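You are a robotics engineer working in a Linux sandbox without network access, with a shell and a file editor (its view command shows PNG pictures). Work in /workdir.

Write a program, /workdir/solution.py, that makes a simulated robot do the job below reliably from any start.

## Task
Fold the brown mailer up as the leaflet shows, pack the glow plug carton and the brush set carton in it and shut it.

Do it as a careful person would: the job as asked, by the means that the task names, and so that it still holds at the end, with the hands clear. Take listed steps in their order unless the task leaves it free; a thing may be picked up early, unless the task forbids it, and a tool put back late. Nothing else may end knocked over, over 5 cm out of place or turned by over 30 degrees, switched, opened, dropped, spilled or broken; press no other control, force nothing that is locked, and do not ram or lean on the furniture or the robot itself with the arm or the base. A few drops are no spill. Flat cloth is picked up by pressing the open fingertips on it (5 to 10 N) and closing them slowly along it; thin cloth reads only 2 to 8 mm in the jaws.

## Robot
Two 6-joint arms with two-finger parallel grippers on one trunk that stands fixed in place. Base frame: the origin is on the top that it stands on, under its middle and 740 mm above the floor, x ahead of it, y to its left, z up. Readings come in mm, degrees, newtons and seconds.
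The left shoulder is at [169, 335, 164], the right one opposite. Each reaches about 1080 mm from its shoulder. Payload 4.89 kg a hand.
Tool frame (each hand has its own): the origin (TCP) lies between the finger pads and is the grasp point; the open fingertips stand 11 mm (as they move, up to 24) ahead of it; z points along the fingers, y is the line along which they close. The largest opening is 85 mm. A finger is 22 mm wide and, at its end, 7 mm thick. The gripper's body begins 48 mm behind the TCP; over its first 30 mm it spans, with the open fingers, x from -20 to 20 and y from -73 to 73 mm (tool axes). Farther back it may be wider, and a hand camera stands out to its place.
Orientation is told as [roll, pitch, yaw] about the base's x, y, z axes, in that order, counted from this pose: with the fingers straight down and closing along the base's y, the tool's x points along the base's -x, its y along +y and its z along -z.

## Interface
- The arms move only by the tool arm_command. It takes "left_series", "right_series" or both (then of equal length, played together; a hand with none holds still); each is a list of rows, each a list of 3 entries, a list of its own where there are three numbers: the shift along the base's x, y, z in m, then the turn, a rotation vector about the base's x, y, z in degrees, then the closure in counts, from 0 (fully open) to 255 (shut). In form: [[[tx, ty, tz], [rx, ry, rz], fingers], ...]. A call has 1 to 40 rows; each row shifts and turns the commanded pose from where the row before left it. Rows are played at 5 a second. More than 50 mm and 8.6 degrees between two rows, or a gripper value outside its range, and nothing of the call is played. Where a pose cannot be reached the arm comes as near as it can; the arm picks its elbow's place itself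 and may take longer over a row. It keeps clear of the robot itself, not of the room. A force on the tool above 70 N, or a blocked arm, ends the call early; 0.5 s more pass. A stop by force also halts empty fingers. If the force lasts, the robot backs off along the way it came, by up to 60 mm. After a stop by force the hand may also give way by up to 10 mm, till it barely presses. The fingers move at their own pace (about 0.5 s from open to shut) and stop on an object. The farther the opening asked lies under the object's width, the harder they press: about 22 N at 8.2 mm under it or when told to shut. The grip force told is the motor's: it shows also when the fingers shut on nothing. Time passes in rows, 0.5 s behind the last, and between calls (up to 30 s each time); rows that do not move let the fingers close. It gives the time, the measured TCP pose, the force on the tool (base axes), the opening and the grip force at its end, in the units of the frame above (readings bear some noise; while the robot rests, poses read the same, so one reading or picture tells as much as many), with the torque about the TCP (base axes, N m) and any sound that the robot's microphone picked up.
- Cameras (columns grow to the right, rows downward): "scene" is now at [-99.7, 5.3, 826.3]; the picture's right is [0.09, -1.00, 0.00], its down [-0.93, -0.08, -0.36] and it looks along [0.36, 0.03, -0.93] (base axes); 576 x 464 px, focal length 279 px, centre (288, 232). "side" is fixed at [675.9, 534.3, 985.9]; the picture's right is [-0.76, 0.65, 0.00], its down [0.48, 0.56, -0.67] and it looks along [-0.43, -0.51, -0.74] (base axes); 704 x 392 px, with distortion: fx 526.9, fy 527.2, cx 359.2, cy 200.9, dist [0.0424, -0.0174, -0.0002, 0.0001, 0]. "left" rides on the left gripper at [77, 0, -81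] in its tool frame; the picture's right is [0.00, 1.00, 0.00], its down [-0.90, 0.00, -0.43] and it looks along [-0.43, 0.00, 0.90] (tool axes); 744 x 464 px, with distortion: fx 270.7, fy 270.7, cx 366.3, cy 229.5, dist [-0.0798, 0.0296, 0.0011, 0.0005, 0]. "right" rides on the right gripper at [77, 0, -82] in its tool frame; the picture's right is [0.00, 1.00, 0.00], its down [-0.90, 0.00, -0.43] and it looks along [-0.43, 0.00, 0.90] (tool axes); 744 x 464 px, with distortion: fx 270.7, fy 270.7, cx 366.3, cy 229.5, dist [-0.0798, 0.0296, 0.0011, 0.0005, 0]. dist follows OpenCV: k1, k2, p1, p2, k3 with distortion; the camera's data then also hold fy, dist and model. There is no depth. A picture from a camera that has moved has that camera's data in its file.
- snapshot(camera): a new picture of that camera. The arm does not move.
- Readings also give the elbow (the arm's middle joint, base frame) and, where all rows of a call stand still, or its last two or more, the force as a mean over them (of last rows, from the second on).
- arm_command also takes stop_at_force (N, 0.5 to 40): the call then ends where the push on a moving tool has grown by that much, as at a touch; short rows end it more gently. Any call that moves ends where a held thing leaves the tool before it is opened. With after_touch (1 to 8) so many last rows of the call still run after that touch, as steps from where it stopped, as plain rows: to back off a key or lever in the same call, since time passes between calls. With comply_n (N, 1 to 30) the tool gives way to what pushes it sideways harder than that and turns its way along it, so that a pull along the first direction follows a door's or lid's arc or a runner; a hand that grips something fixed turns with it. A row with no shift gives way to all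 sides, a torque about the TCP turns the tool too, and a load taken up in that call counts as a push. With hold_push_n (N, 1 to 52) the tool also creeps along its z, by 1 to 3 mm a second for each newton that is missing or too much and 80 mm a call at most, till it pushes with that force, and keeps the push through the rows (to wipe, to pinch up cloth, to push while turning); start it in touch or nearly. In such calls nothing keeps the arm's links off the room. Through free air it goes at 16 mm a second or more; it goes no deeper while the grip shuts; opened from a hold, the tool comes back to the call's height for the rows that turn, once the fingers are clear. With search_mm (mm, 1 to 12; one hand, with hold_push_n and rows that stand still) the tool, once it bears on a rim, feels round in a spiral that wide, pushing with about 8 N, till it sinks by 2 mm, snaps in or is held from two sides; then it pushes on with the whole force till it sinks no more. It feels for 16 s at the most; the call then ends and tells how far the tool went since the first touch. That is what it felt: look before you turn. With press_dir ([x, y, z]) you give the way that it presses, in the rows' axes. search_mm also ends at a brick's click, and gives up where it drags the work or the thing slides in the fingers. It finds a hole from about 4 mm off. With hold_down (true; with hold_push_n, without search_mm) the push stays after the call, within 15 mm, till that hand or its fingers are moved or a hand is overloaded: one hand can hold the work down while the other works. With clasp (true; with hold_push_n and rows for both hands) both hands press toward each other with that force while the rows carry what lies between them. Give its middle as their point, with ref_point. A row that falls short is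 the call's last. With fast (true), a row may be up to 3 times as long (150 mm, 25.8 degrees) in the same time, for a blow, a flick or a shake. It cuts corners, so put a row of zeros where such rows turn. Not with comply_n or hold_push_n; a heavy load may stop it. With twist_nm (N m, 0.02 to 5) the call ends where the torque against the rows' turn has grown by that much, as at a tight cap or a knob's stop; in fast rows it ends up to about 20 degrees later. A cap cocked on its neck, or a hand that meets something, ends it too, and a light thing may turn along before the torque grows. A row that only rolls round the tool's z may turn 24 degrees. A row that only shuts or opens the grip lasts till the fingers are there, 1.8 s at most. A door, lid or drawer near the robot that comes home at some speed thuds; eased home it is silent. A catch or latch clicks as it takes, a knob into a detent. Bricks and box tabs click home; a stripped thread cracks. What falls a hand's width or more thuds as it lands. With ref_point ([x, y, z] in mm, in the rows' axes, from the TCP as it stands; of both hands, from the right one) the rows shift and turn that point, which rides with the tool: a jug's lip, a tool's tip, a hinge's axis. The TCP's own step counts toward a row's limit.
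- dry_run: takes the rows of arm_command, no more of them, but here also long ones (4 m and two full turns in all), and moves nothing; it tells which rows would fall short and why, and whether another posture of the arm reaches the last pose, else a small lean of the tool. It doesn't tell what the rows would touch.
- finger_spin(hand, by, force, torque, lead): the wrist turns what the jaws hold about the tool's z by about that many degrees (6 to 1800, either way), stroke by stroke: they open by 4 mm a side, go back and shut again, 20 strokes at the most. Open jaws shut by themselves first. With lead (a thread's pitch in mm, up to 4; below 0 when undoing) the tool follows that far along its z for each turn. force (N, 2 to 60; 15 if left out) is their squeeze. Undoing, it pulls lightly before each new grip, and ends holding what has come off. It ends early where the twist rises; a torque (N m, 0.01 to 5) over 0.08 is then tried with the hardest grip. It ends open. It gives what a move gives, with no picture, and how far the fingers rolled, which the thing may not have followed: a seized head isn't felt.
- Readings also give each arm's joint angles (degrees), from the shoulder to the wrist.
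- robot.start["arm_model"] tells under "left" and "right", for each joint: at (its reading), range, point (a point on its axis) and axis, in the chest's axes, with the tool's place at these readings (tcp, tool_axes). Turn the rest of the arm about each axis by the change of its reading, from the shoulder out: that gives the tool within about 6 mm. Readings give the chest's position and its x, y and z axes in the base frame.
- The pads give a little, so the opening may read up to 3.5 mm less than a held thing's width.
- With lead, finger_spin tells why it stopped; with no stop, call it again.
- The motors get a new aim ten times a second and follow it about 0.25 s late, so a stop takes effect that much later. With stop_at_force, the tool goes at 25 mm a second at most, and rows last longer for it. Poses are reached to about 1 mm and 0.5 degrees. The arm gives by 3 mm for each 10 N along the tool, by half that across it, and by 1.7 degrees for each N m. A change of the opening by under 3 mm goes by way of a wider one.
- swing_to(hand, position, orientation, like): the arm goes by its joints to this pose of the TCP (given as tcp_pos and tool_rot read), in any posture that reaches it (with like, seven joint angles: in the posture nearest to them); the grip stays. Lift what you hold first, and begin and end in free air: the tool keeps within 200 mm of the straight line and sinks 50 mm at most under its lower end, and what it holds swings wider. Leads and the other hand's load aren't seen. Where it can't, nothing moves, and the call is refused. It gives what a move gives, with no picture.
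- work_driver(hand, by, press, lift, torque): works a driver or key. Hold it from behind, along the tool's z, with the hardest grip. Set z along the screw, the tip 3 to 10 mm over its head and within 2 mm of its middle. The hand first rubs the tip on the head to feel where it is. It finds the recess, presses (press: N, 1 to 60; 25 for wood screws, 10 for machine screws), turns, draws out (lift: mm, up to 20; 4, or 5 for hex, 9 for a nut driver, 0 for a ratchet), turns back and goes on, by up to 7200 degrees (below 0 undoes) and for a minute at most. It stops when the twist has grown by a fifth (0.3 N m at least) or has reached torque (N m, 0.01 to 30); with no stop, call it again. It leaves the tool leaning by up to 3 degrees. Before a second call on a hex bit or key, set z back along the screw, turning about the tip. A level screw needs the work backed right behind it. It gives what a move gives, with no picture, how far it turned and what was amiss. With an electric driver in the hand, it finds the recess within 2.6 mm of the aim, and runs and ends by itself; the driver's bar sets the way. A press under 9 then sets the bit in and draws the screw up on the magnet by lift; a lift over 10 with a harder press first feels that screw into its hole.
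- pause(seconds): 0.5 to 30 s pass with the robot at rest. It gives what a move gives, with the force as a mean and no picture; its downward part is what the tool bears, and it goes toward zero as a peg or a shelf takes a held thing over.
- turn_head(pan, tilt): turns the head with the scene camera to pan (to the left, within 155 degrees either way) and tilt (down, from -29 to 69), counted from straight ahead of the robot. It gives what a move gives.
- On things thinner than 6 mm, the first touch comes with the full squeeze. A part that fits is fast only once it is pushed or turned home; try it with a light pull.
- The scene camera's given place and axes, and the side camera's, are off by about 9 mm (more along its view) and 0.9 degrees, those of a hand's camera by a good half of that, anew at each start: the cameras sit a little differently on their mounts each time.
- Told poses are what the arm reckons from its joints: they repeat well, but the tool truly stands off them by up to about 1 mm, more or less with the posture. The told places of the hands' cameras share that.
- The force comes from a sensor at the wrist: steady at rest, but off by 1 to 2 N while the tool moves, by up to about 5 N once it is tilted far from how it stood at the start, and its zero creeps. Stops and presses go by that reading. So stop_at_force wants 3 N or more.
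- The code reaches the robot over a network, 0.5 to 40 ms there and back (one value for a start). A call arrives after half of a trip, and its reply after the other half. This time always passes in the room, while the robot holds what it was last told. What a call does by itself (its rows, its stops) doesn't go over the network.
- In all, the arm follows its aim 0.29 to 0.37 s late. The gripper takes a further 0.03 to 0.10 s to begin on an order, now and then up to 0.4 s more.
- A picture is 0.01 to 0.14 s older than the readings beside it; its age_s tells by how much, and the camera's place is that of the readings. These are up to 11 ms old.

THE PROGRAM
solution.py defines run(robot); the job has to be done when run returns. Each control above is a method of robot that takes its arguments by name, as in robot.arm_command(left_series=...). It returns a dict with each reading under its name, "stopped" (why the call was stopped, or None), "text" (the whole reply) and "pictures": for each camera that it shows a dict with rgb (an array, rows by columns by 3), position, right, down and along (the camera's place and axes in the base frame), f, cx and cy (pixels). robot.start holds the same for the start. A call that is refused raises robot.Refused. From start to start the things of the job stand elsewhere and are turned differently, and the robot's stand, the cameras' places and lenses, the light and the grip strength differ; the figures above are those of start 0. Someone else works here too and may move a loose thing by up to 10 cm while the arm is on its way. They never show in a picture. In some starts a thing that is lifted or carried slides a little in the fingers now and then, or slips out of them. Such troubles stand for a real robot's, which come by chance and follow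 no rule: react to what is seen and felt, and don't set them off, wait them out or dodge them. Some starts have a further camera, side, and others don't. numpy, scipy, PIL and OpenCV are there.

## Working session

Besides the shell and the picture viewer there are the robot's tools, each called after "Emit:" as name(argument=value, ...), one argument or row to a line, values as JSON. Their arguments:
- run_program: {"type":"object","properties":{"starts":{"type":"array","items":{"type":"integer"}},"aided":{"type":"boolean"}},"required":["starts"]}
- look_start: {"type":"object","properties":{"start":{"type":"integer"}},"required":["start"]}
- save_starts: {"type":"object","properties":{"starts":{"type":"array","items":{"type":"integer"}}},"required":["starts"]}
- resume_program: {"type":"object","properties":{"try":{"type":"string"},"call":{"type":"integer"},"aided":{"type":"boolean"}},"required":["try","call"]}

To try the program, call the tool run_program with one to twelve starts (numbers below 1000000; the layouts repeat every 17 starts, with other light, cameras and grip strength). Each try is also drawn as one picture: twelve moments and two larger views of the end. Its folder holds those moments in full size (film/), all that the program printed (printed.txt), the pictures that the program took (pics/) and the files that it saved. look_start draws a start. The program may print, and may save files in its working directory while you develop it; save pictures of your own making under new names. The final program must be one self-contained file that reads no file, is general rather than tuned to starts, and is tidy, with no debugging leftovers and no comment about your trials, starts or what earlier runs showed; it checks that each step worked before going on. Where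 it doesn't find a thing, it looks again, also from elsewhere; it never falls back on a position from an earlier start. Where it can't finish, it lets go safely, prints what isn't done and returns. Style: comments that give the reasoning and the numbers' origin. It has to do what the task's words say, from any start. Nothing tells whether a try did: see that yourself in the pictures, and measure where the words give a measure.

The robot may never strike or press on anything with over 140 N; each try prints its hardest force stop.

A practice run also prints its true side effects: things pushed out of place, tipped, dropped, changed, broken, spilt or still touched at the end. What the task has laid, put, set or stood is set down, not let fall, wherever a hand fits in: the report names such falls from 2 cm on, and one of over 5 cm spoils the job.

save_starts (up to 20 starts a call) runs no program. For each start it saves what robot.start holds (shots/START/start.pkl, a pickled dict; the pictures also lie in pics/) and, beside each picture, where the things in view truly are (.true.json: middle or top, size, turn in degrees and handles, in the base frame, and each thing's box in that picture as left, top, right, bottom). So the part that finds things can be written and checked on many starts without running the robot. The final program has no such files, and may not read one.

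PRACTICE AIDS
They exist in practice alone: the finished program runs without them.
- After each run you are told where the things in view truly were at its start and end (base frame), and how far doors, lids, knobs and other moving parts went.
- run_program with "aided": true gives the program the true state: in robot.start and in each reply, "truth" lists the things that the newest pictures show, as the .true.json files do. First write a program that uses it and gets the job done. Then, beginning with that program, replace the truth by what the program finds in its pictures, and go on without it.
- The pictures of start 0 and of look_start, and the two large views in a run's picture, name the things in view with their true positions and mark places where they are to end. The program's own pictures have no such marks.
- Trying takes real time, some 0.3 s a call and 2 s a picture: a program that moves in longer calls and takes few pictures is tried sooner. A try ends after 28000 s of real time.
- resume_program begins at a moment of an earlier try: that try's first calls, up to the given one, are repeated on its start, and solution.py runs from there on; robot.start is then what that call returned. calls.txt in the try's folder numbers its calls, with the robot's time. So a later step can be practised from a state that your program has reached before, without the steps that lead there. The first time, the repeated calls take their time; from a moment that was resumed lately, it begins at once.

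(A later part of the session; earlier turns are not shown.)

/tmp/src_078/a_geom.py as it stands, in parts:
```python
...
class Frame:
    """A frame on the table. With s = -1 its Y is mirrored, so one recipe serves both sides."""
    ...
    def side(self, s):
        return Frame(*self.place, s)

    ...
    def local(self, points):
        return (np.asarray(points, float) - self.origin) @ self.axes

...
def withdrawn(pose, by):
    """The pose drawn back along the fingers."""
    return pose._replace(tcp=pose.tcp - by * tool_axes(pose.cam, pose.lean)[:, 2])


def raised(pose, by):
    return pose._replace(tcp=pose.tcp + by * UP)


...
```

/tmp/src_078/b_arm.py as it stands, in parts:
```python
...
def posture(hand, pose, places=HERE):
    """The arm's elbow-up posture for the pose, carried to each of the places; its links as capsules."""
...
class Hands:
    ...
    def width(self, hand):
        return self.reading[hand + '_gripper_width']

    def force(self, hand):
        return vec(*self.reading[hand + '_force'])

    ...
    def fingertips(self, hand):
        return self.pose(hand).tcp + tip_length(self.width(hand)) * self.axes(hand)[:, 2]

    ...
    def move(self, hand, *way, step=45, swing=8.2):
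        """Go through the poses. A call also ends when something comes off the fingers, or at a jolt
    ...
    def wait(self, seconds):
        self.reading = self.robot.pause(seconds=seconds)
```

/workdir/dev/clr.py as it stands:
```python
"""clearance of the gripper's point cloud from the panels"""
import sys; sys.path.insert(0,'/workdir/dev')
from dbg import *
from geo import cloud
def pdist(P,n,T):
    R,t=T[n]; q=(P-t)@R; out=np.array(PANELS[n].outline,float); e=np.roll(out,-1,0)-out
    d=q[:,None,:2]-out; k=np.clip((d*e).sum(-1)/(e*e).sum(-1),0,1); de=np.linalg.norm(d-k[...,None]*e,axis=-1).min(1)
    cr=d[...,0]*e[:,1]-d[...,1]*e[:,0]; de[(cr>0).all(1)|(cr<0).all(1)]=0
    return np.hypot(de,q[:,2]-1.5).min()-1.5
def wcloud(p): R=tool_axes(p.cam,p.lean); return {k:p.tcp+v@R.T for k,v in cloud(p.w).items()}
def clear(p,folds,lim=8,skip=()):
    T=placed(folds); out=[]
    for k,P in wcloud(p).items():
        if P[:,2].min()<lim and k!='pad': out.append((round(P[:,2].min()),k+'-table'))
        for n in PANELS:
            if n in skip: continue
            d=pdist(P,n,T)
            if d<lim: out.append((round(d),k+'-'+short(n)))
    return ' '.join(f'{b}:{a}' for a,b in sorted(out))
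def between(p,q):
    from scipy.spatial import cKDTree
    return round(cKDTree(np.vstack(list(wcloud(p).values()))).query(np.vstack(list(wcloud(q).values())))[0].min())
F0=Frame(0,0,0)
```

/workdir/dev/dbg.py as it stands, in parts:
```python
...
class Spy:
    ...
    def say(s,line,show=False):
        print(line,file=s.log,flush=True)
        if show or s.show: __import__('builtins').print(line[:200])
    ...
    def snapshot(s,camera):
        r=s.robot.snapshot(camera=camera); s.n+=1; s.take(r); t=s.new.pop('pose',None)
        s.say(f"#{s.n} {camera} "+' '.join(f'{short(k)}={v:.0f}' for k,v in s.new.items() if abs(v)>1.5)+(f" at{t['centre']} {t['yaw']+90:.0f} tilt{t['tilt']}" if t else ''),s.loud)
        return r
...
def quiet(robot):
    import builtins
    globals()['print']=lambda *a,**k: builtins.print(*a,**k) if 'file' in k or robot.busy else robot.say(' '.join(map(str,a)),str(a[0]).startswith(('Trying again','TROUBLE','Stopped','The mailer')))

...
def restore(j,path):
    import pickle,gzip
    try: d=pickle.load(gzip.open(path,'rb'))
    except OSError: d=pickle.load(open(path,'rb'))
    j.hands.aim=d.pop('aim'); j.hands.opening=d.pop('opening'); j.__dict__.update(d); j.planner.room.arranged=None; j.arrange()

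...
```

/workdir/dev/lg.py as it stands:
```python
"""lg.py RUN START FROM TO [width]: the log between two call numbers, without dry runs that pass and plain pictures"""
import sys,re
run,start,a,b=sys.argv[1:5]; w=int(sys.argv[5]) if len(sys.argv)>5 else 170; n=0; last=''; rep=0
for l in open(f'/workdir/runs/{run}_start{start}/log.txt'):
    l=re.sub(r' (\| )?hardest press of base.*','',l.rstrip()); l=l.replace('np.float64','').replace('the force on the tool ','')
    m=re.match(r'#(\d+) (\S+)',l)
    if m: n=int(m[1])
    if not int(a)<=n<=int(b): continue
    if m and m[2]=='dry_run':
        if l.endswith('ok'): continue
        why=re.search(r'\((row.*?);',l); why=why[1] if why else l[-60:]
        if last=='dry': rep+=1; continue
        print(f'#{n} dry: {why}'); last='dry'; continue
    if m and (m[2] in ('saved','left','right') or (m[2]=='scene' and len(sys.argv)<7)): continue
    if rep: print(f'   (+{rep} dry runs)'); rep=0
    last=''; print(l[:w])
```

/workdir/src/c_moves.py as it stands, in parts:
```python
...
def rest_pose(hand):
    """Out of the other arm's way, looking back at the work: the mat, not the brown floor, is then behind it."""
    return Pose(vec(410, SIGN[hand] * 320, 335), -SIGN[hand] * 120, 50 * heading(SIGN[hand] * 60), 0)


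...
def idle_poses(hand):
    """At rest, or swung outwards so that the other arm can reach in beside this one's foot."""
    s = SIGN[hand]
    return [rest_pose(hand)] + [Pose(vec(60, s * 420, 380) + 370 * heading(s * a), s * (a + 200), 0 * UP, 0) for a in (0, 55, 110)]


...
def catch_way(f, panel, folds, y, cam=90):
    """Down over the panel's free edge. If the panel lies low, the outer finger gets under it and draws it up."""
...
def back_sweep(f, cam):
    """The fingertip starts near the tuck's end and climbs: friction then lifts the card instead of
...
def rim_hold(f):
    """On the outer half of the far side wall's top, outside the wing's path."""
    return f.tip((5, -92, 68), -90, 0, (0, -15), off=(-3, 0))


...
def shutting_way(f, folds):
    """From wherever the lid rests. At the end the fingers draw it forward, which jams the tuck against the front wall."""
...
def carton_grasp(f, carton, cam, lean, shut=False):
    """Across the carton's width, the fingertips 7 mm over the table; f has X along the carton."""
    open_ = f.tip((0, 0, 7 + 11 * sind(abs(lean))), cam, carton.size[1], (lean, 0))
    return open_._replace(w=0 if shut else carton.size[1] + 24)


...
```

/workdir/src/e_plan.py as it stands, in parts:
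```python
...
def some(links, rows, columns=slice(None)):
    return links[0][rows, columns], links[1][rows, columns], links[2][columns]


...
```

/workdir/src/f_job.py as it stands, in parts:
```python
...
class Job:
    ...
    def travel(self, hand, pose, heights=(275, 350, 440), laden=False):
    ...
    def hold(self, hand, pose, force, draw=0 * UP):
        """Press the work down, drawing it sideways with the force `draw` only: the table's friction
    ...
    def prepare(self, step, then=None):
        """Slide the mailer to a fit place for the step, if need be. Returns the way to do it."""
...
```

```bash
cd /workdir; sed -n '168,252p' runs/079_start12/log.txt | sed 's/another posture of the arm reaches the last pose/AP/; s/dry_run.*(row/dry (row/' | cut -c1-150 | awk '{k=$0; sub(/^#[0-9]+ /,"",k); if(!(k in s)){print; s[k]=1}}'; cat > /tmp/t.py <<'E'
import sys; sys.path.insert(0,'/workdir/dev')
from dbg import *
names='base sh upper elb fore w1 w2 body knuck cam f1 f2'.split()
def pairs(hand,pose,other):
    A=posture(hand,pose).links; B=posture(OTHER[hand],other).links; out=[]
    for i in range(12):
        for k in range(12):
            out.append((round(float(gap(some(A,slice(None),slice(i,i+1)),some(B,slice(None),slice(k,k+1)))[0])),round(float(GUARDS[i,k])),names[i],names[k]))
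    return sorted(out,key=lambda o:o[0]-o[1])[:3]
f=Frame(234,54,70,-1)
p=catch_way(f,'front',{'front':41},-26)[-1]._replace(w=30)
for d in (0,70,160,175):
  for up in (0,55,110,165):
    q=raised(withdrawn(p,d),up); print(d,up,q.tcp.round(),pairs('left',q,rest_pose('right')))
print('start3')
p=carton_grasp(Frame(248.6,-380.8,-91.6),CARTONS[1],180,0)
for up in (0,30,60,100): print(up,pairs('left',raised(p,up),rest_pose('right')),pairs('left',raised(p,up),idle_poses('right')[1]))
E
python3 /tmp/t.py
```

```text
#147 dry (row 2: the arm would meet the other arm; short by 39.0 mm and 0.0 degrees; AP)
Trying again: the left arm finds no way to where it should go
#148 255s l6 tip[-137.2  -13.4  170.2] F[ 0.3  0.2 -0.7] w42.0 oF[1.3 0.6 0.2] el91 j7 -125 
#149 dry (row 1: the arm would meet the other arm; short by 55.0 mm and 0.0 degrees; AP)
#150 dry (row 1: the arm would meet the other arm; short by 65.0 mm and 0.0 degrees; AP)
#151 dry (row 1: the arm would meet the other arm; short by 76.0 mm and 0.0 degrees; AP)
#209 scene front=41 at[239.0, 68.0, 2.0] 70 tilt0
#210 left front=41 at[239.0, 68.0, 2.0] 70 tilt0
#211 right front=41 at[239.0, 68.0, 2.0] 70 tilt0
#211 look front=41 tuck=34 at[240.  68.  70.] err[ 0.2 -0.5] -0.5
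#211 saved 211
front_needs Way(margin=np.float64(12.5), hand='right', s=-1, option=(0, 90)) [239.6  68.   69.5]
0 0 [183.  -9.  44.] [(78, 25, 'body', 'upper'), (85, 25, 'w2', 'upper'), (92, 25, 'w2', 'sh')]
0 55 [183.  -9.  99.] [(77, 25, 'body', 'upper'), (84, 25, 'w2', 'upper'), (117, 25, 'body', 'sh')]
0 110 [183.  -9. 154.] [(76, 25, 'body', 'upper'), (83, 25, 'w2', 'upper'), (134, 25, 'knuck', 'sh')]
0 165 [183.  -9. 209.] [(75, 25, 'body', 'upper'), (82, 25, 'w2', 'upper'), (117, 22, 'body', 'elb')]
70 0 [172. -40. 105.] [(44, 25, 'body', 'upper'), (51, 25, 'w2', 'upper'), (92, 25, 'body', 'sh')]
70 55 [172. -40. 160.] [(43, 25, 'body', 'upper'), (50, 25, 'w2', 'upper'), (103, 25, 'knuck', 'sh')]
70 110 [172. -40. 215.] [(42, 25, 'body', 'upper'), (49, 25, 'w2', 'upper'), (90, 22, 'body', 'elb')]
70 165 [172. -40. 270.] [(41, 25, 'body', 'upper'), (48, 25, 'w2', 'upper'), (52, 22, 'body', 'elb')]
160 0 [158. -79. 185.] [(1, 25, 'body', 'upper'), (8, 25, 'w2', 'upper'), (70, 25, 'knuck', 'sh')]
160 55 [158. -79. 240.] [(0, 25, 'body', 'upper'), (7, 25, 'w2', 'upper'), (45, 22, 'body', 'elb')]
160 110 [158. -79. 295.] [(-1, 25, 'body', 'upper'), (6, 25, 'w2', 'upper'), (4, 22, 'body', 'elb')]
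160 165 [158. -79. 350.] [(-19, 22, 'body', 'elb'), (-10, 22, 'w2', 'elb'), (-2, 25, 'body', 'upper')]
175 0 [155. -86. 198.] [(-6, 25, 'body', 'upper'), (1, 25, 'w2', 'upper'), (69, 25, 'knuck', 'sh')]
175 55 [155. -86. 253.] [(-8, 25, 'body', 'upper'), (0, 25, 'w2', 'upper'), (30, 22, 'body', 'elb')]
175 110 [155. -86. 308.] [(-8, 25, 'body', 'upper'), (-10, 22, 'body', 'elb'), (-1, 25, 'w2', 'upper')]
175 165 [155. -86. 363.] [(-27, 22, 'body', 'elb'), (-19, 22, 'w2', 'elb'), (-9, 25, 'body', 'upper')]
start3
0 [(1, 25, 'w2', 'upper'), (5, 25, 'w1', 'upper'), (31, 25, 'w2', 'sh')] [(29, 25, 'w2', 'upper'), (35, 25, 'w1', 'upper'), (37, 25, 'w2', 'sh')]
30 [(3, 25, 'w2', 'upper'), (8, 25, 'w1', 'upper'), (36, 25, 'knuck', 'sh')] [(39, 25, 'w2', 'upper'), (42, 25, 'knuck', 'sh'), (44, 25, 'w1', 'upper')]
60 [(5, 25, 'w2', 'upper'), (10, 25, 'w1', 'upper'), (28, 25, 'knuck', 'sh')] [(34, 25, 'knuck', 'sh'), (48, 25, 'w2', 'upper'), (48, 25, 'f1', 'sh')]
100 [(8, 25, 'w2', 'upper'), (13, 25, 'w1', 'upper'), (30, 25, 'knuck', 'sh')] [(36, 25, 'knuck', 'sh'), (41, 25, 'f1', 'sh'), (56, 28, 'knuck', 'base')]
```

```bash
cd /workdir; python3 dev/lg.py 079 3 554 800 165 | grep -v "^#[0-9]* pause" | cut -c1-165 | head -70
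```

```text
#554 970s l1 tip[ 230.4 -162.6   37.1] F[0.4 0.4 0.9] w72.0 oF[-1.6 -1.  -0.1] el55 j7 -24
#555 971s l2 tip[ 230.5 -162.7  105.3] F[0.3 0.2 0.4] w72.0 oF[-2.1 -1.  -0.6] el50 j7 -24
Trying again: the left arm finds no way to where it should go
#556 973s l6 tip[ 230.4 -162.9  200. ] F[ 0.4  0.1 -0.3] w84.0 oF[-2.1 -1.1 -0.7] el39 j7 -24
#557 dry: row 1: the arm would meet the other arm
   (+59 dry runs)
#619 look front=92 back=85 lid=-29 tuck=65 fe+=79/90 be+=81/90 w+=88 o+=89 t+=88 i+=90 fe-=81/90 be-=81/89 w-=88 o-=89 t-=56/87 i-=95 at[ 146. -121.  -32.] err[1.2 0
grasp brush set carton [ 249.7 -382.6  -91.2] left [ 430. -420.  380.] (180, 0) 21.260359692232846
#621 982s r10 tip[401.1 -96.4 356.9] F[-1.3 -0.5  0.1] w0.0 oF[0.4 0.6 0.1] el101 j7 -1
#623 984s l5 tip[ 230.4 -162.    57.2] F[0.1 0.3 1.1] w72.0 oF[-1.9 -0.8  0.1] el54 j7 -24
hover [ 249.7 -382.6  -91.2] [ 251.1 -381.3   88.6]
#626 985s l1 tip[ 230.7 -160.8   43.4] F[0.4 0.4 1.3] w72.0 oF[-1.9 -1.1  0. ] el55 j7 -24
#627 987s l6 tip[ 230.6 -160.9   13.3] F[0.3 0.1 1.2] w72.0 oF[-1.6 -1.  -0.1] el56 j7 -24
#628 989s l1 tip[ 230.6 -160.9    7.8] F[0.  0.4 1.1] w48.0 oF[-1.5 -1.1 -0.2] el56 j7 -24
#629 990s l1 tip[ 231.1 -160.    36.9] F[ 0.4 -0.1 -0.4] w48.0 oF[-1.5 -0.8  0.1] el55 j7 -24
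#631 993s r10 tip[315.1 -13.8 319.5] F[-2.1 -0.6 -1.5] w0.0 oF[ 0.2  0.1 -0.5] el99 j7 24
#632 dry: row 2: the arm would meet the other arm
   (+3 dry runs)
#637 1000s l30 tip[-43.8  -0.1  96.2] F[0.6 1.  0.2] w48.0 oF[-1.9 -0.  -0.9] el114 j7 -53
#640 dry: row 9: the arm would meet the other arm
   (+3 dry runs)
#645 1008s l30 tip[176.6  77.8 109.4] F[1.5 5.3 1.4] w48.0 oF[-1.8  0.4 -0.5] el100 j7 -51 the right upper arm leant on something, up to 74 N
Trying again: the left arm was stopped: stopped in row 24 (left hand): passed its limit at 88 N (the readings are from after the stop); the commanded pose is now the
#646 1010s l6 tip[177.5  81.3 201.5] F[ 0.3 -0.3 -0.3] w60.0 oF[-1.5  0.6 -0.7] el92 j7 -51 the right upper arm leant on something, up to 10 N | heard: thud
#648 1016s l24 tip[ 76.3 497.1 321. ] F[0.7 0.3 2.6] w0.0 oF[-1.7 -0.2 -1. ] el99 j7 24
#651 look front=90 back=89 lid=-29 tuck=61 fe+=77/90 be+=78/90 w+=69 o+=87 t+=88 i+=90 fe-=86/90 be-=85/90 w-=89 o-=91 t-=49/87 i-=93 at[164. -88. -34.] err[ 0.6 -2.
#656 1021s r10 tip[ 406.  -129.2  356.7] F[-0.8 -1.1  0.3] w0.0 oF[0.4 0.1 2.7] el101 j7 -1
#658 1024s l10 tip[-62.8 567.9 356.9] F[ 0.1 -0.   0.6] w0.0 oF[-0.9 -1.1  0.3] el101 j7 -1
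#663 1027s r10 tip[ 446.1 -468.8  356.8] F[-0.9 -1.   0.2] w0.0 oF[-0.1 -0.1  0.3] el101 j7 -1
#665 1029s l10 tip[-363.7  731.1  356. ] F[0.6 0.3 0.3] w0.0 oF[-0.9 -0.8 -0.1] el101 j7 -1
#670 1032s l10 tip[-668.7  577.8  356.6] F[0.9 0.4 0.3] w0.0 oF[-1.2 -0.8  0. ] el101 j7 -2
#672 1035s r10 tip[ 189.2 -694.6  356.3] F[-0.8 -1.   0. ] w0.0 oF[-0.1  0.3  0.4] el101 j7 -1
#677 1040s l17 tip[-22.1 456.  319.6] F[-0.6  0.3  3.2] w0.0 oF[-0.9 -1.1  0.7] el99 j7 24
#679 1044s r17 tip[318.3 -49.2 319.3] F[-2.2 -0.8 -1.4] w0.0 oF[0.3 0.7 2.8] el99 j7 24
#681 1049s l22 tip[ 45.  122.3 288. ] F[0.1 0.6 0.6] w0.0 oF[-2.  -0.8 -1.1] el100 j7 -42
#684 1054s l22 tip[-22.3 456.  319.5] F[0.2 0.2 2.6] w0.0 oF[-1.7 -0.4 -1.4] el99 j7 24
#686 1059s r22 tip[101.6  38.9 287.1] F[-0.4 -0.7  1. ] w0.0 oF[0.6 0.3 2.7] el111 j7 -55
#689 1064s r22 tip[317.5 -49.9 319.8] F[-2.3  0.  -2. ] w0.0 oF[0.1 0.2 2.4] el99 j7 24
grasp brush set carton [ 323.5 -119.6   78.5] left [ 410. -320.  335.] (0, 0) 25.0
#691 1071s l27 tip[151.   61.7  59.5] F[0.2 0.2 1.2] w72.3 oF[-1.5 -1.3 -1. ] el103 j7 -51
hover [ 323.5 -119.6   78.5] [ 324.  -120.2   78.2]
#694 1072s l1 tip[217.2  47.2  43.9] F[0.5 0.1 0.8] w72.3 oF[-1.8 -1.  -1.4] el104 j7 -51
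#695 1074s l6 tip[217.7  47.1  14.5] F[0.4 0.  0.7] w72.3 oF[-1.7 -0.5 -1.4] el105 j7 -51
#696 1075s l1 tip[217.6  47.1   8.9] F[-0.   0.3  0.8] w48.0 oF[-1.7 -0.5 -0.9] el105 j7 -51
#697 1076s l1 tip[217.3  47.2  38. ] F[ 0.5  0.1 -0.5] w48.0 oF[-2.  -0.6 -1. ] el104 j7 -51
#699 1083s l29 tip[15.1  7.4 97.3] F[ 0.6 -0.1  0.3] w48.0 oF[-2.2  0.3 -1.5] el119 j7 123
#703 1091s l29 tip[218.4  45.3  37.2] F[0.8 0.3 0.3] w48.0 oF[-2.2 -0.1 -0.9] el104 j7 -50
#704 1093s l6 tip[218.3  45.2   8.8] F[0.1 0.4 3.3] w48.0 oF[-1.8  0.2 -0.6] el105 j7 -51
#705 1094s l1 tip[218.4  45.1  13.3] F[0.4 0.6 0.9] w72.0 oF[-1.9  0.3 -1.2] el105 j7 -51
#706 1095s l2 tip[219.8  44.6  58.4] F[ 0.5 -0.1  0.1] w72.0 oF[-2.3 -0.2 -1.1] el102 j7 -51
Trying again: the mailer has been moved
#707 1097s l6 tip[219.5  44.8 152.6] F[0.4 0.  0. ] w84.0 oF[-2.1 -0.3 -1.2] el96 j7 -51
#709 1103s l25 tip[ 92.8 459.6 320.6] F[0.7 0.1 2.5] w0.0 oF[-2.1 -0.1 -1.4] el99 j7 24
#712 look front=90 back=92 lid=-33 tuck=57 fe+=80/90 be+=82/90 w+=71 o+=90 t+=88 i+=90 fe-=85/90 be-=86/90 w-=87 o-=89 t-=49/87 i-=93 at[111. -64. -27.] err[ 1.1 -0.
grasp brush set carton [ 324.  -120.2   78.2] left [ 410. -320.  335.] (0, 0) 25.0
#714 1111s l24 tip[216.4  45.6  58.7] F[ 0.9 -0.1  0.6] w71.5 oF[-2.5 -0.4 -1.4] el103 j7 -51
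hover [ 324.  -120.2   78.2] [ 326.  -123.  -102.4]
#717 1112s l1 tip[220.   44.7  43.7] F[ 0.  -0.1  1.1] w71.5 oF[-1.8 -0.1 -1.6] el103 j7 -51
#718 1114s l6 tip[220.2  44.8  13.9] F[0.4 0.1 0.8] w71.5 oF[-1.9 -0.2 -1.2] el104 j7 -51
#719 1116s l1 tip[220.1  44.7   8.6] F[0.8 0.4 0.7] w48.0 oF[-2.1 -0.4 -1.5] el104 j7 -51
#720 1117s l1 tip[219.8  44.7  37.6] F[ 0.3 -0.3 -0.7] w48.0 oF[-1.6 -0.7 -1.1] el103 j7 -51
#722 1124s l30 tip[-44.8  -0.8  97.4] F[ 0.6 -0.   0.5] w48.0 oF[-1.9  0.4 -1.7] el122 j7 134
#725 1127s l6 tip[ 0.1 -0.1 52.4] F[ 0.3 -0.1  0. ] w48.0 oF[-1.9  0.3 -1.4] el122 j7 130
#726 1129s l9 tip[ 0.3 -0.5 29.8] F[0.1 0.  1.9] w48.0 oF[-1.8  0.4 -1.4] el123 j7 130
#727 1130s l1 tip[ 0.3 -0.5 31.2] F[0.  0.1 1. ] w55.2 oF[-1.8  0.5 -1.5] el123 j7 131
#728 1131s l4 tip[ 1.  -0.1 98.1] F[ 0.4  0.2 -0.1] w55.2 oF[-2.  -0.  -1.4] el119 j7 131
in box 0.6239316239316239
#731 1135s l16 tip[ 80.7 460.9 320.5] F[0.5 0.1 2.5] w0.0 oF[-1.  -0.4 -1.6] el99 j7 24
#734 look front=90 back=92 lid=-32 tuck=57 fe+=80/90 be+=81/90 w+=71 o+=89 t+=88 i+=90 fe-=86/90 be-=86/90 w-=87 o-=90 t-=48/87 i-=92 at[114. -65. -27.] err[ 1.2 -0.
#734 next_packing done 2231s
```

```bash
cd /workdir; cat > /tmp/t.py <<'E'
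import sys; sys.path.insert(0,'/workdir/dev')
from clr import *
th=back_sweep(F0,90)[0]
for back in (42,48,54,60,66):
    fo={'back':back,'tuck':10,'front':90}
    print(back)
    for name,p in (('old+60',raised(th[1],60)),('old+30',raised(th[1],30)),('old',th[1])):
        print('  ',name,clear(p,fo,12))
print([ (p.tcp-24*UP).round().tolist() for p in th[:6]])
E
python3 /tmp/t.py; for s in 1 2 3; do grep -A12 "^back_needs" runs/079_start$s/log.txt | head -0; python3 dev/lg.py 079 $s 0 230 130 | grep -A16 "^back_needs" | tail -n 7; done
```

```text
42
   old+60 pad-tuck:5
   old+30 pad-tuck:-1 link-tuck:4
   old link-tuck:-1 pad-tuck:2
48
   old+60 pad-tuck:8
   old+30 link-tuck:-1 pad-tuck:8
   old link-tuck:-1 body-tuck:1
54
   old+60 
   old+30 link-tuck:-1
   old link-tuck:0 body-tuck:4
60
   old+60 
   old+30 link-tuck:6
   old link-tuck:-1
66
   old+60 
   old+30 
   old 
[[215.0, 10.0, 237.0], [215.0, 10.0, 107.0], [201.0, 10.0, 130.0], [185.0, 10.0, 151.0], [165.0, 10.0, 170.0], [142.0, 10.0, 186.0]]
#167 316s l17 tip[-24.6  -1.6 182.3] F[ 1.2  1.9 -0.7] w3.2 oF[-2.   1.2 31.3] el96 j7 47
#168 pause {'seconds': 3}
#169 322s l6 tip[127.   -0.4 182.5] F[-1.7 -0.5  0. ] w3.2 oF[-3.1  1.3 31.5] el121 j7 24
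#170 324s l5 tip[126.9  -0.3 252.9] F[-0.6  0.2  0. ] w29.9 oF[-2.9  1.2 31.7] el113 j7 24
#172 325s l4 tip[213.1  10.3 237.4] F[-0.4  1.  -0.5] w0.0 oF[-3.1  1.  31. ] el122 j7 11
#173 326s l3 tip[213.5  10.4 109.1] F[2.1 1.4 4.3] w0.0 oF[-3.1  0.  30.3] el137 j7 10
#174 334s l33 tip[ 6.1  6.4 30. ] F[14.8  5.6 46.9] w0.0 oF[-2.5 -1.4 28.5] el123 j7 39
#201 407s l17 tip[-24.   -0.8 178.7] F[2.1 0.1 0.4] w3.1 oF[-1.9 -0.5 29.7] el129 j7 -17
#202 pause {'seconds': 3}
#203 413s l6 tip[127.6  -0.1 178.4] F[-0.1 -0.6 -1. ] w2.7 oF[-1.9 -0.8 29.3] el123 j7 -47
#204 415s l5 tip[126.1  -0.5 248.9] F[ 1.2 -0.6 -0.9] w29.9 oF[-1.9 -1.1 29.8] el115 j7 -47
#206 416s l4 tip[216.1  10.6 237.6] F[ 1.  -0.1  0.3] w0.0 oF[-1.7  0.3 29.7] el111 j7 -56
#207 418s l3 tip[215.9  10.5 109.4] F[ 3.9 -2.2  3.9] w0.0 oF[-2.  -0.2 29.6] el125 j7 -56
#208 425s l33 tip[13.1  8.4 29.8] F[15.6  7.3 46.1] w0.0 oF[-1.5 -0.2 28.9] el144 j7 -33
#202 427s l33 tip[ 7.5 -8.1 29.2] F[15.  -2.9 52.4] w0.3 oF[ 1.   1.3 31.2] el151 j7 -66
#203 pause {'seconds': 6}
#205 438s l16 tip[113.2  -5.7 259. ] F[0.1 0.2 0. ] w0.0 oF[ 1.2  0.7 30.5] el125 j7 -54
#207 443s l23 tip[-149.9 -199.1  320.1] F[ 0.  -0.1  2.4] w0.0 oF[ 1.5  1.5 30.6] el99 j7 24
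#208 444s r3 tip[  1.7 187.5  33. ] F[ 0.9 -0.1 -0.3] w72.0 oF[-0.1 -0.   3.1] el150 j7 -29 stopped in row 3 (right hand): the hel
#209 445s r3 tip[ -1.  205.3  98.2] F[ 0.8  0.2 -0.4] w72.0 oF[-0.2 -0.4  2.5] el148 j7 -32
#211 451s r24 tip[-285.9  395.4  320.9] F[ 2.3 -0.5 -2.1] w0.0 oF[-0.4  0.   2.4] el98 j7 24
```

```bash
cd /workdir; python3 - <<'E'
import re
for s in (1,2,3):
    print('--',s)
    for l in open(f'runs/079_start{s}/log.txt'):
        m=re.search(r' F\[([^\]]*)\] w\S+ oF\[([^\]]*)\]',l)
        if m and int(l.split()[0][1:])<460:
            a=[sum(float(x)**2 for x in g.split())**.5 for g in m.groups()]
            if max(a)>42: print(l[:130].rstrip())
        if re.match(r'\w+_needs|slide|push|nudge|hover|in box',l): print(l[:150].rstrip().replace('np.float64',''))
E
python3 dev/lg.py 079 1 405 428 200
```

```text
-- 1
hover [ 193.1 -327.5   43.7] [ 191.6 -325.6   45.8]
hover [218.4 389.7 -36.4] [221.7 391.9 -38.6]
front_edge_needs Way(margin=(25.0), hand='left', s=1, option=(28, 180)) [ 244.2    3.8 -172.9]
front_needs Way(margin=(25.0), hand='right', s=1, option=(0, 90)) [ 243.8    3.2 -173. ]
slide Way(margin=(25.0), hand='left', s=1, option=(26,)) [[243.0, 3.0, -173.0], [198.0, -54.0, 70.0]]
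tuck_edge_needs Way(margin=(25.0), hand='left', s=-1, option=(42, 0)) [200.8 -56.6  70.8]
back_needs Way(margin=(16.30766088280666), hand='left', s=1, option=(-175, 90)) [200.3 -57.4  70.6]
#174 334s l33 tip[ 6.1  6.4 30. ] F[14.8  5.6 46.9] w0.0 oF[-2.5 -1.4 28.5] el123 j7 39
slide Way(margin=(10.799283373280801), hand='left', s=1, option=(-58,)) [[199.0, -67.0, 74.0], [252.0, 0.0, 50.0]]
side_needs Way(margin=(25.0), hand='right', s=-1, option=()) [250.5   0.7  50.6]
slide Way(margin=(25.0), hand='left', s=1, option=(26,)) [[250.0, 0.0, 51.0], [324.0, -90.0, -10.0]]
side_needs Way(margin=(25.0), hand='left', s=1, option=()) [321.2 -87.8 -11.3]
open_needs Way(margin=(25.0), hand='left', s=1, option=(25,)) [323.  -88.1 -11.2]
hover [280. 650. 260.] [281.9 655.4  79.4]
in box 0.7832167832167832
hover [340. 490. 280.] [343.  489.4 -79.8]
in box 0.6239316239316239
shut_needs Way(margin=(25.0), hand='left', s=1, option=()) [322.8 -89.3  -9.5]
shut_needs Way(margin=(25.0), hand='left', s=1, option=()) [323.8 -88.8  -9.4]
-- 2
hover [135.8 196.8  41. ] [139.1 196.5  41.5]
hover [ 231.6 -368.1  -90.2] [ 235.7 -367.1   88.3]
push right [236.  -82.5  24.8] [-79.8   5.    0. ]
tuck_edge_needs Way(margin=(13.84723916464798), hand='left', s=-1, option=(-42, 0)) [  50.5 -155.2    2.4]
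slide Way(margin=(25.0), hand='left', s=1, option=(0,)) [[50.0, -156.0, 2.0], [72.0, 126.0, -10.0], [144.0, 162.0, -10.0], [216.0, 108.0, 30
front_edge_needs Way(margin=(14.121244582517889), hand='right', s=-1, option=(58, 0)) [206.1 100.7  30.2]
slide Way(margin=(20.76834942173086), hand='right', s=-1, option=(58,)) [[204.0, 101.0, 30.0], [234.0, 90.0, 30.0]]
front_needs Way(margin=(12.5), hand='right', s=-1, option=(0, 90)) [243.5  95.9  31. ]
slide Way(margin=(7.5), hand='left', s=1, option=(26,)) [[246.0, 97.0, 32.0], [234.0, 108.0, 20.0]]
back_needs Way(margin=(25.0), hand='left', s=1, option=(-205, 90)) [234.7 108.5  20.4]
#208 425s l33 tip[13.1  8.4 29.8] F[15.6  7.3 46.1] w0.0 oF[-1.5 -0.2 28.9] el144 j7 -33
side_needs Way(margin=(9.515621185302734), hand='right', s=-1, option=()) [231.8 107.4  21.1]
slide Way(margin=(25.0), hand='left', s=1, option=(26,)) [[232.0, 108.0, 22.0], [342.0, 54.0, -40.0]]
side_needs Way(margin=(25.0), hand='left', s=1, option=()) [343.4  56.2 -39.5]
open_needs Way(margin=(25.0), hand='left', s=1, option=(25,)) [346.1  55.9 -39.8]
hover [ 360. -510.  320.] [ 360.3 -510.3  -39.9]
in box 0.7972027972027972
hover [440. 470.  40.] [435.2 473.2  39.2]
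in box 0.4829059829059829
shut_needs Way(margin=(25.0), hand='left', s=1, option=()) [348.3  53.8 -40.3]
shut_needs Way(margin=(25.0), hand='left', s=1, option=()) [348.6  53.4 -39.5]
-- 3
hover [168.4 165.   16.5] [169.2 167.3  19.2]
tuck_edge_needs Way(margin=(8.712051502048155), hand='left', s=-1, option=(-42, 0)) [  35.8 -178.4   -7.2]
slide Way(margin=(12.5), hand='left', s=1, option=(40,)) [[35.0, -179.0, -7.0], [36.0, 126.0, -10.0], [108.0, 180.0, -10.0]]
slide Way(margin=(23.115528106689453), hand='left', s=1, option=(40,)) [[95.0, 177.0, -9.0], [108.0, 198.0, 0.0], [126.0, 198.0, 10.0], [144
front_edge_needs Way(margin=(20.356929900754622), hand='right', s=1, option=(-58, 0)) [170.6 193.2  30.1]
slide Way(margin=(23.143354451133334), hand='left', s=1, option=(26,)) [[169.0, 194.0, 30.0], [144.0, 252.0, 50.0], [144.0, 252.0, 90.0], [1
front_needs Way(margin=(25.0), hand='left', s=-1, option=(0, 90)) [203.7 144.1 169.1]
back_needs Way(margin=(10.275124112891966), hand='left', s=-1, option=(-205, 90)) [203.2 144.7 169.5]
back_needs Way(margin=(12.799913778939256), hand='left', s=-1, option=(-175, 90)) [205.3 144.9 168.7]
#202 427s l33 tip[ 7.5 -8.1 29.2] F[15.  -2.9 52.4] w0.3 oF[ 1.   1.3 31.2] el151 j7 -66
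slide Way(margin=(25.0), hand='left', s=1, option=(58,)) [[211.0, 143.0, 167.0], [126.0, 180.0, 90.0], [108.0, 162.0, 70.0], [108.0, 126.0,
side_needs Way(margin=(20.912258254066316), hand='right', s=-1, option=()) [109.1 126.4  49.9]
slide Way(margin=(12.264157758439836), hand='right', s=-1, option=(58,)) [[109.0, 126.0, 50.0], [126.0, 54.0, 50.0], [126.0, -108.0, -40.0],
slide Way(margin=(25.0), hand='right', s=-1, option=(26,)) [[149.0, -131.0, -27.0], [108.0, -126.0, -50.0]]
slide Way(margin=(25.0), hand='right', s=-1, option=(26,)) [[148.0, -130.0, -28.0], [108.0, -126.0, -50.0]]
side_needs Way(margin=(8.955511534391292), hand='left', s=1, option=()) [ 141.6 -121.6  -33. ]
open_needs Way(margin=(25.0), hand='right', s=-1, option=(25,)) [ 143.2 -121.7  -32.9]
hover [ 360. -510.  320.] [ 398.9 -479.6  -38.5]
hover [ 398.9 -479.6  321.5] [ 434.5 -451.5  -39.4]
hover [ 434.5 -451.5  320.6] [ 433.6 -450.6  -40.1]
hover [ 433.6 -451.8  -40.1] [ 432.6 -449.9  -39.4]
in box 0.8027972027972028
hover [ 249.2 -381.   -91.4] [ 248.6 -380.8  -91.6]
hover [ 248.6 -380.8  -91.6] [ 249.7 -382.6  -91.2]
hover [ 249.7 -382.6  -91.2] [ 251.1 -381.3   88.6]
hover [ 323.5 -119.6   78.5] [ 324.  -120.2   78.2]
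hover [ 324.  -120.2   78.2] [ 326.  -123.  -102.4]
in box 0.6239316239316239
slide Way(margin=(18.25653058780216), hand='right', s=-1, option=(58,)) [[114.0, -65.0, -27.0], [144.0, -72.0, -30.0]]
shut_needs Way(margin=(25.0), hand='right', s=-1, option=()) [143.9 -73.2 -29.9]
slide Way(margin=(9.20047975575006), hand='left', s=1, option=(26,)) [[120.0, -45.0, -53.0], [180.0, -18.0, -50.0]]
shut_needs Way(margin=(25.0), hand='left', s=1, option=()) [178.9 -17.3 -49.5]
slide Way(margin=(23.129861027674615), hand='left', s=1, option=(26,)) [[151.0, 28.0, -25.0], [198.0, 54.0, -100.0]]
shut_needs Way(margin=(25.0), hand='right', s=1, option=()) [198.2  54.2 -99.9]
slide Way(margin=(20.527755737304688), hand='right', s=1, option=(26,)) [[239.0, 91.0, -102.0], [216.0, 108.0, -120.0]]
shut_needs Way(margin=(25.0), hand='left', s=-1, option=()) [ 216.3  106.2 -120. ]
shut_needs Way(margin=(25.0), hand='left', s=-1, option=()) [ 219.9  113.4 -123.3]
#405 look front=87 back=91 lid=66 tuck=96/103 fe+=85/90 be+=5/90 w+=85/89 o+=90 t+=90 i+=90 fe-=81/90 be-=82/90 w-=87 o-=88 t-=90/84 i-=90/95 at[324. -89.  -9.] err[1.7 0.5] 0.6
shut_needs Way(margin=(25.0), hand='left', s=1, option=()) [323.8 -88.8  -9.4]
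#407 787s r22 tip[   7.9 -120.1  164.2] F[ 0.2  0.4 -0.4] w0.0 oF[ 3.6 -2.5  4.1] el139 j7 -78
#410 790s r5 tip[  7.4 -98.7  82. ] F[ 0.3  0.2 -0.4] w0.0 oF[ 3.1 -2.7  4.2] el148 j7 -73
#411 792s r5 tip[  7.7 -94.9  66.8] F[-0.7  0.3  4. ] w0.0 oF[ 3.7 -3.1  4.8] el149 j7 -72
#412 793s r5 tip[  7.8 -94.7  66.6] F[-1.8 -0.4  8.5] w0.0 oF[ 3.6 -3.2  5.1] el149 j7 -72
#413 795s r5 tip[  7.8 -94.1  66.3] F[-1.3 -0.3 16. ] w0.0 oF[ 3.5 -3.2  5.3] el149 j7 -72
#414 797s r5 tip[  7.8 -93.9  66.3] F[-2.4 -0.  21.5] w0.0 oF[ 3.6 -3.7  4.9] el149 j7 -73
#415 798s r4 tip[  7.8 -94.5  66.3] F[-0.2  0.1 20.9] w0.0 oF[ 3.7 -3.1  5.2] el150 j7 -73
#417 804s l26 tip[-25.2   1.7 148. ] F[-1.8 -0.3  0.5] w50.3 oF[ 0.4  0.6 20.6] el110 j7 -46
#418 808s l16 tip[-27.1   1.8  67.6] F[0.9 1.5 7.1] w49.1 oF[ 0.5  0.7 20.6] el111 j7 -48
#419 pause {'seconds': 6}
#420 816s l5 tip[-28.8   1.8 104.6] F[-1.2 -0.8 -0.2] w50.3 oF[ 0.2 -0.2 20.6] el109 j7 -48
#422 822s l26 tip[ 10.6 400.6 320.5] F[ 3.2 -2.2  5.2] w0.0 oF[-0.2 -0.6 20.5] el99 j7 24
#423 823s r3 tip[   6.8 -121.4  162.1] F[ 0.3  0.8 -0.7] w0.0 oF[ 2.8 -2.1  4.4] el140 j7 -78
#425 828s r23 tip[ 116.4 -198.7  320.9] F[ 0.1 -0.1 -2.9] w0.0 oF[ 2.3 -3.1  5.4] el99 j7 24
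#428 look front=86 back=91 lid=83/89 tuck=85/90 fe+=83/90 be+=5/90 w+=85/89 o+=88 t+=90 i+=90 fe-=82/90 be-=82/90 w-=87 o-=88 t-=90/84 i-=90/95 at[324. -89.  -9.] err[ 1.8 -0.1] 0.5
#428 shut_lid done 1596s
The mailer is folded, packed and shut.
```

```bash
cd /workdir; python3 dev/lg.py 079 1 392 404 200 s; echo; python3 dev/lg.py 079 2 416 430 200 s; python3 dev/lg.py 079 2 440 453 200 s | grep -v "^#44[6-9] "; grep -c "lid=" runs/079_start2/log.txt
```

```text
#393 747s l22 tip[100.7  -0.7 241.7] F[ 0.3 -1.7  1.3] w50.3 oF[-0.3  0.5 20.7] el60 j7 -64
#394 756s l40 tip[-23.6  -1.2  82. ] F[-3.9  0.1  3. ] w54.7 oF[ 0.3 -0.2 20.5] el113 j7 -46
#395 758s l9 tip[-28.2  -1.6  67.7] F[-0.5 -2.5  3.4] w53.6 oF[-0.   0.1 20.4] el111 j7 -48
#396 pause {'seconds': 6}
#397 767s l5 tip[-28.5  -1.3 105.8] F[-1.1  0.   0.3] w50.3 oF[ 0.   0.3 20.5] el109 j7 -48
#399 773s l26 tip[  9.3 400.9 320.7] F[ 2.1 -2.9  5.2] w0.0 oF[ 0.6 -0.8 20.2] el99 j7 24
#400 774s r3 tip[   4.2 -123.2  162.3] F[ 0.5  1.  -0.8] w0.0 oF[ 3.1 -2.   4.5] el140 j7 -79
#402 780s r22 tip[ 115.8 -198.4  321.1] F[-0.   0.2 -3. ] w0.0 oF[ 3.1 -2.7  5. ] el99 j7 24
#403 scene t-=84 w-=89 be-=90 lid=66 o-=90 i-=95 back=91 tuck=103 front=87 w+=89 t+=88 be+=90 at[322.0, -89.0, 2.0] -10 tilt0

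#416 820s l25 tip[ 96.5  -0.4 240.8] F[ 0.6 -0.  -0.5] w49.6 oF[ 1.3 -0.6 21.2] el70 j7 -93
#417 829s l40 tip[-26.5   0.7  82.4] F[-1.7  0.5  2.9] w55.1 oF[ 1.2 -1.  20.7] el133 j7 -96
#418 831s l9 tip[-28.5   0.3  74.5] F[-0.1  0.4  2.3] w55.1 oF[-0.3 -2.2  2.6] el131 j7 -96 stopped in row 6 (left hand): the held thing left the tool
#419 832s r1 tip[  4.8 -94.4  67.3] F[ 1.3 -1.  23.9] w0.0 oF[-0.1  0.2  2.8] el137 j7 -7
#420 835s l7 tip[-30.    0.2  69.2] F[-0.2  0.4  8.2] w53.7 oF[ 1.3 -0.8 23.5] el131 j7 -96
#421 pause {'seconds': 6}
#422 844s l5 tip[-30.3  -0.1 104.8] F[ 1.4  0.2 -0.7] w50.0 oF[ 1.7 -0.6 24. ] el128 j7 -96
#424 850s l30 tip[-120.6  225.   320. ] F[ 1.5  3.1 -2. ] w0.0 oF[ 1.  -1.2 23.2] el99 j7 24
#425 852s r3 tip[   3.8 -122.1  162.2] F[-0.5 -0.5 -0.6] w0.0 oF[ 1.7  3.3 -1.6] el133 j7 -8
#427 857s r20 tip[ 272.  -239.6  320.7] F[-1.   0.1  0. ] w0.0 oF[ 1.5  2.9 -1.5] el99 j7 24
#428 scene t+=88 w+=89 fe+=90 o+=90 i+=91 be+=90 lid=78 tuck=100 front=89 t-=86 at[348.0, 54.0, 2.0] -40 tilt0
#430 look front=78/89 back=93/85 lid=77 tuck=92/100 fe+=90 be+=90 w+=87 o+=88 t+=90 i+=90 fe-=82/90 be-=86/89 w-=82/85 o-=88 t-=92/86 i-=93 at[349.  53. -39.] err[ 0.9 -0.1] 0.5
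shut_needs Way(margin=(25.0), hand='left', s=1, option=()) [348.6  53.4 -39.5]
#440 875s r4 tip[  6.7 -94.2  67.1] F[ 1.3 -1.3 20.9] w0.0 oF[ 1.5  3.1 -1.6] el137 j7 -9
#442 882s l29 tip[-27.   -1.5 140.8] F[ 0.8  0.1 -0.3] w49.6 oF[ 1.2 -1.  21. ] el128 j7 -95
#443 885s l13 tip[-28.5  -1.8  67.8] F[2.  0.7 2.7] w50.0 oF[ 1.6 -0.8 20.9] el130 j7 -95
#444 pause {'seconds': 6}
#445 893s l5 tip[-29.2  -1.9 106.6] F[ 1.1  0.3 -0.4] w49.6 oF[ 1.2 -1.1 20.8] el127 j7 -95
#450 906s r19 tip[ 271.2 -241.2  321.5] F[-0.7 -0.3  0. ] w0.0 oF[ 1.2  3.4 -1.5] el99 j7 24
#451 scene t+=88 fe+=90 w+=89 o+=90 i+=91 be+=90 lid=89 tuck=91 front=89 back=90 at[348.0, 54.0, 2.0] -40 tilt0
#453 look front=89 back=92 lid=87 tuck=87/91 fe+=90 be+=90 w+=87 o+=87 t+=90 i+=90 fe-=85/90 be-=86/90 w-=81/89 o-=88 t-=92/86 i-=93 at[348.  54. -40.] err[ 0.1 -0.3] 0.1
#453 shut_lid done 1729s
The mailer is folded, packed and shut.
49
```

```bash
cd /workdir; cat > solution.py <<'E'
import sys; sys.path.insert(0,'/workdir/dev')
from dbg import *
def run(robot):
    robot=Spy(robot); quiet(robot); j=Job(robot); hands=j.hands
    restore(j,'/workdir/runs/075_start0/state_packed.pkl')
    def st(tag):
        robot.snapshot(camera='scene'); robot.say(tag+' '+' '.join(f'{k[0]}={robot.new.get(k,np.nan):.1f}' for k in ('back','lid','tuck','front'))+f' F{hands.force(hand)@f.axes} tip{robot.f.side(1).local(hands.fingertips(hand))} w{hands.width(hand)}',True)
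    try:
        hand,f,_=j.prepare(Step(shut_needs,None))
        j.hold(OTHER[hand],rim_hold(f),22)
        way=shutting_way(f,j.folds)
        j.travel(hand,way[0]); hands.move(hand,*way[1:-7],step=10); st('80')
        hands.move(hand,raised(hands.aim[hand],45),step=8); st('up')
        def top(z,x=-42): return f.tip((x,0,z),90,0)
        hands.move(hand,top(125))
        for z in (76,73,71,70,69,68,67,66):
            hands.move(hand,top(z+6),top(z),step=6); st(f'press{z}')
            hands.move(hand,top(z+35),step=8); st('   up')
        hands.wait(30); st('later')
    except Trouble as e: print('TROUBLE',e)
E
```

```text
(no output)
```

Emit:
resume_program(
  try="075_start0",
  call=443,
  aided=true,
)

```text
start 0: the program ran to its end; ended at 858 s after 54 calls; force stops 0; side effects: post box flap is still touched; post box left roll is still touched; glow plug carton was let fall 2 cm into its place; picture: runs/080_start0/film.png
truly, at the start (base frame, mm): brown mailer middle [277.0, 49.0, 2.0], turned 80.0 degrees; glow plug carton middle [171.0, -321.0, 9.0], turned -67.0 degrees; brown mailer inside top [273.0, 49.0, 3.0], turned 80.0 degrees; brush set carton middle [103.0, 297.0, 10.0], turned 42.0 degrees; brown mailer left front ear middle [340.0, -76.0, 2.0], turned to -0.0 degrees (shut 90.0, open 0.0); brown mailer front wall middle [362.0, 33.0, 2.0], turned to 0.0 degrees (shut 90.0, open 0.0); brown mailer left outer wall middle [254.0, -73.0, 2.0], turned to -0.0 degrees (shut 90.0, open 0.0)
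truly, at the end (base frame, mm): brown mailer middle [289.0, -118.0, 2.0], turned -101.0 degrees; glow plug carton middle [321.0, 558.0, 9.0], turned 55.0 degrees; brush set carton middle [292.0, -115.0, 13.0], turned 78.0 degrees; brown mailer left lid wing middle [308.0, -40.0, 76.0], turned to 89.0 degrees (shut 90.0, open 0.0); brown mailer tuck flap middle [243.0, -109.0, 106.0], turned to 76.1 degrees (shut 90.0, open 0.0); brown mailer left wall top middle [306.0, -33.0, 67.0], turned to 87.5 degrees (shut 90.0, open 0.0); brown mailer left outer wall middle [306.0, -29.0, 34.0], turned to 90.4 degrees (shut 90.0, open 0.0); brown mailer lid middle [307.0, -122.0, 96.0], turned to 61.6 degrees (shut 90.0, open 0.0); brown mailer front wall middle [237.0, -108.0, 34.0], turned to 91.2 degrees (shut 90.0, open 0.0); brown mailer right lid wing middle [278.0, -198.0, 76.0], turned to 88.3 degrees (shut 90.0, open 0.0); brown mailer back wall middle [346.0, -129.0, 34.0], turned to 83.8 degrees (shut 90.0, open 0.0); brown mailer right wall top middle [273.0, -204.0, 67.0], turned to 88.1 degrees (shut 90.0, open 0.0); brown mailer right inner wall middle [274.0, -201.0, 35.0], turned to 91.2 degrees (shut 90.0, open 0.0); brown mailer right outer wall middle [272.0, -208.0, 34.0], turned to 89.6 degrees (shut 90.0, open 0.0); brown mailer right back ear middle [306.0, -211.0, 35.0], turned to 89.4 degrees (shut 90.0, open 0.0); leaflet middle [-202.0, -19.0, 133.0], turned 85.0 degrees
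truly, parts that move: brown mailer left front ear turns from 90 (shut) to 0 (open) degrees: -0 at the start, -0 to -0 on the way, -0 at the end; brown mailer front wall turns from 90 (shut) to 0 (open) degrees: 0 at the start, 0 to 91.2 on the way, 91.2 at the end; brown mailer left outer wall turns from 90 (shut) to 0 (open) degrees: -0 at the start, -0 to 90.4 on the way, 90.4 at the end; brown mailer tuck flap turns from 90 (shut) to 0 (open) degrees: 63.4 at the start, 53.3 to 112.5 on the way, 76.1 at the end; brown mailer right lid wing turns from 90 (shut) to 0 (open) degrees: 86.6 at the start, 86.6 to 88.9 on the way, 88.3 at the end; brown mailer lid turns from 90 (shut) to 0 (open) degrees: -23.9 at the start, -23.9 to 88.1 on the way, 61.6 at the end; brown mailer left lid wing turns from 90 (shut) to 0 (open) degrees: 84.9 at the start, 84.9 to 89.1 on the way, 89 at the end; brown mailer right wall top turns from 90 (shut) to 0 (open) degrees: 88.2 at the start, 88.1 to 88.2 on the way, 88.1 at the end
80 b=91.1 l=60.2 t=110.8 f=90.4 F[-2.5  1.1  3.4] tip[-25.8   3.1  76.8] w58.0
up b=91.2 l=44.6 t=81.4 f=90.4 F[0.3 0.5 0.7] tip[-28.5   2.1 119.3] w50.4
press76 b=83.6 l=88.1 t=53.3 f=90.4 F[-9.5  5.7  7.5] tip[-53.7   3.8  76.7] w0.0
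   up b=83.7 l=66.6 t=62.2 f=90.4 F[-0.6 -0.3  1.3] tip[-50.7   4.7 110. ] w0.0
press73 b=83.6 l=85.0 t=64.2 f=90.5 F[-11.9   6.9   9.8] tip[-59.5   5.8  74.3] w0.0
   up b=83.6 l=62.7 t=71.3 f=90.5 F[-0.6  1.   0.8] tip[-55.9   7.  107.1] w0.0
press71 b=83.6 l=79.0 t=78.3 f=91.2 F[-11.4   5.9  12. ] tip[-62.4   8.4  73.2] w0.0
   up b=83.7 l=62.4 t=72.5 f=91.2 F[0.3 0.1 0.6] tip[-59.5   8.7 104.4] w0.0
press70 b=83.7 l=76.7 t=81.7 f=91.2 F[-12.    3.1  14.1] tip[-62.6   9.   73. ] w0.0
   up b=83.7 l=62.0 t=73.8 f=91.2 F[-0.5  0.5  0.1] tip[-60.2   9.2 103.7] w0.0
press69 b=83.7 l=76.6 t=81.8 f=91.2 F[-11.7   5.7  13. ] tip[-63.6  10.8  71.7] w0.0
   up b=83.7 l=62.1 t=74.5 f=91.2 F[-0.2  0.5  0.3] tip[-60.3  10.6 102.6] w0.0
press68 b=83.7 l=76.5 t=82.0 f=91.2 F[-12.7   4.5  13.4] tip[-63.2  10.7  70.7] w0.0
   up b=83.7 l=61.8 t=75.1 f=91.2 F[ 0.5  0.5 -0.1] tip[-61.   11.3 101.7] w0.0
press67 b=83.7 l=76.6 t=81.9 f=91.2 F[-11.6   2.3  12. ] tip[-64.1  11.6  69.5] w0.0
   up b=83.7 l=61.7 t=75.1 f=91.2 F[0.2 1.1 0.4] tip[-62.5  12.1 101.2] w0.0
press66 b=83.7 l=76.5 t=82.0 f=91.2 F[-9.   4.8 11.1] tip[-65.1  12.5  68.3] w0.0
   up b=83.7 l=61.6 t=75.7 f=91.2 F[0.4 0.9 0. ] tip[-63.3  12.9 100.2] w0.0
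later b=83.8 l=61.6 t=76.1 f=91.2 F[-1.   1.6  0.7] tip[-62.6  13.  100. ] w0.0
```

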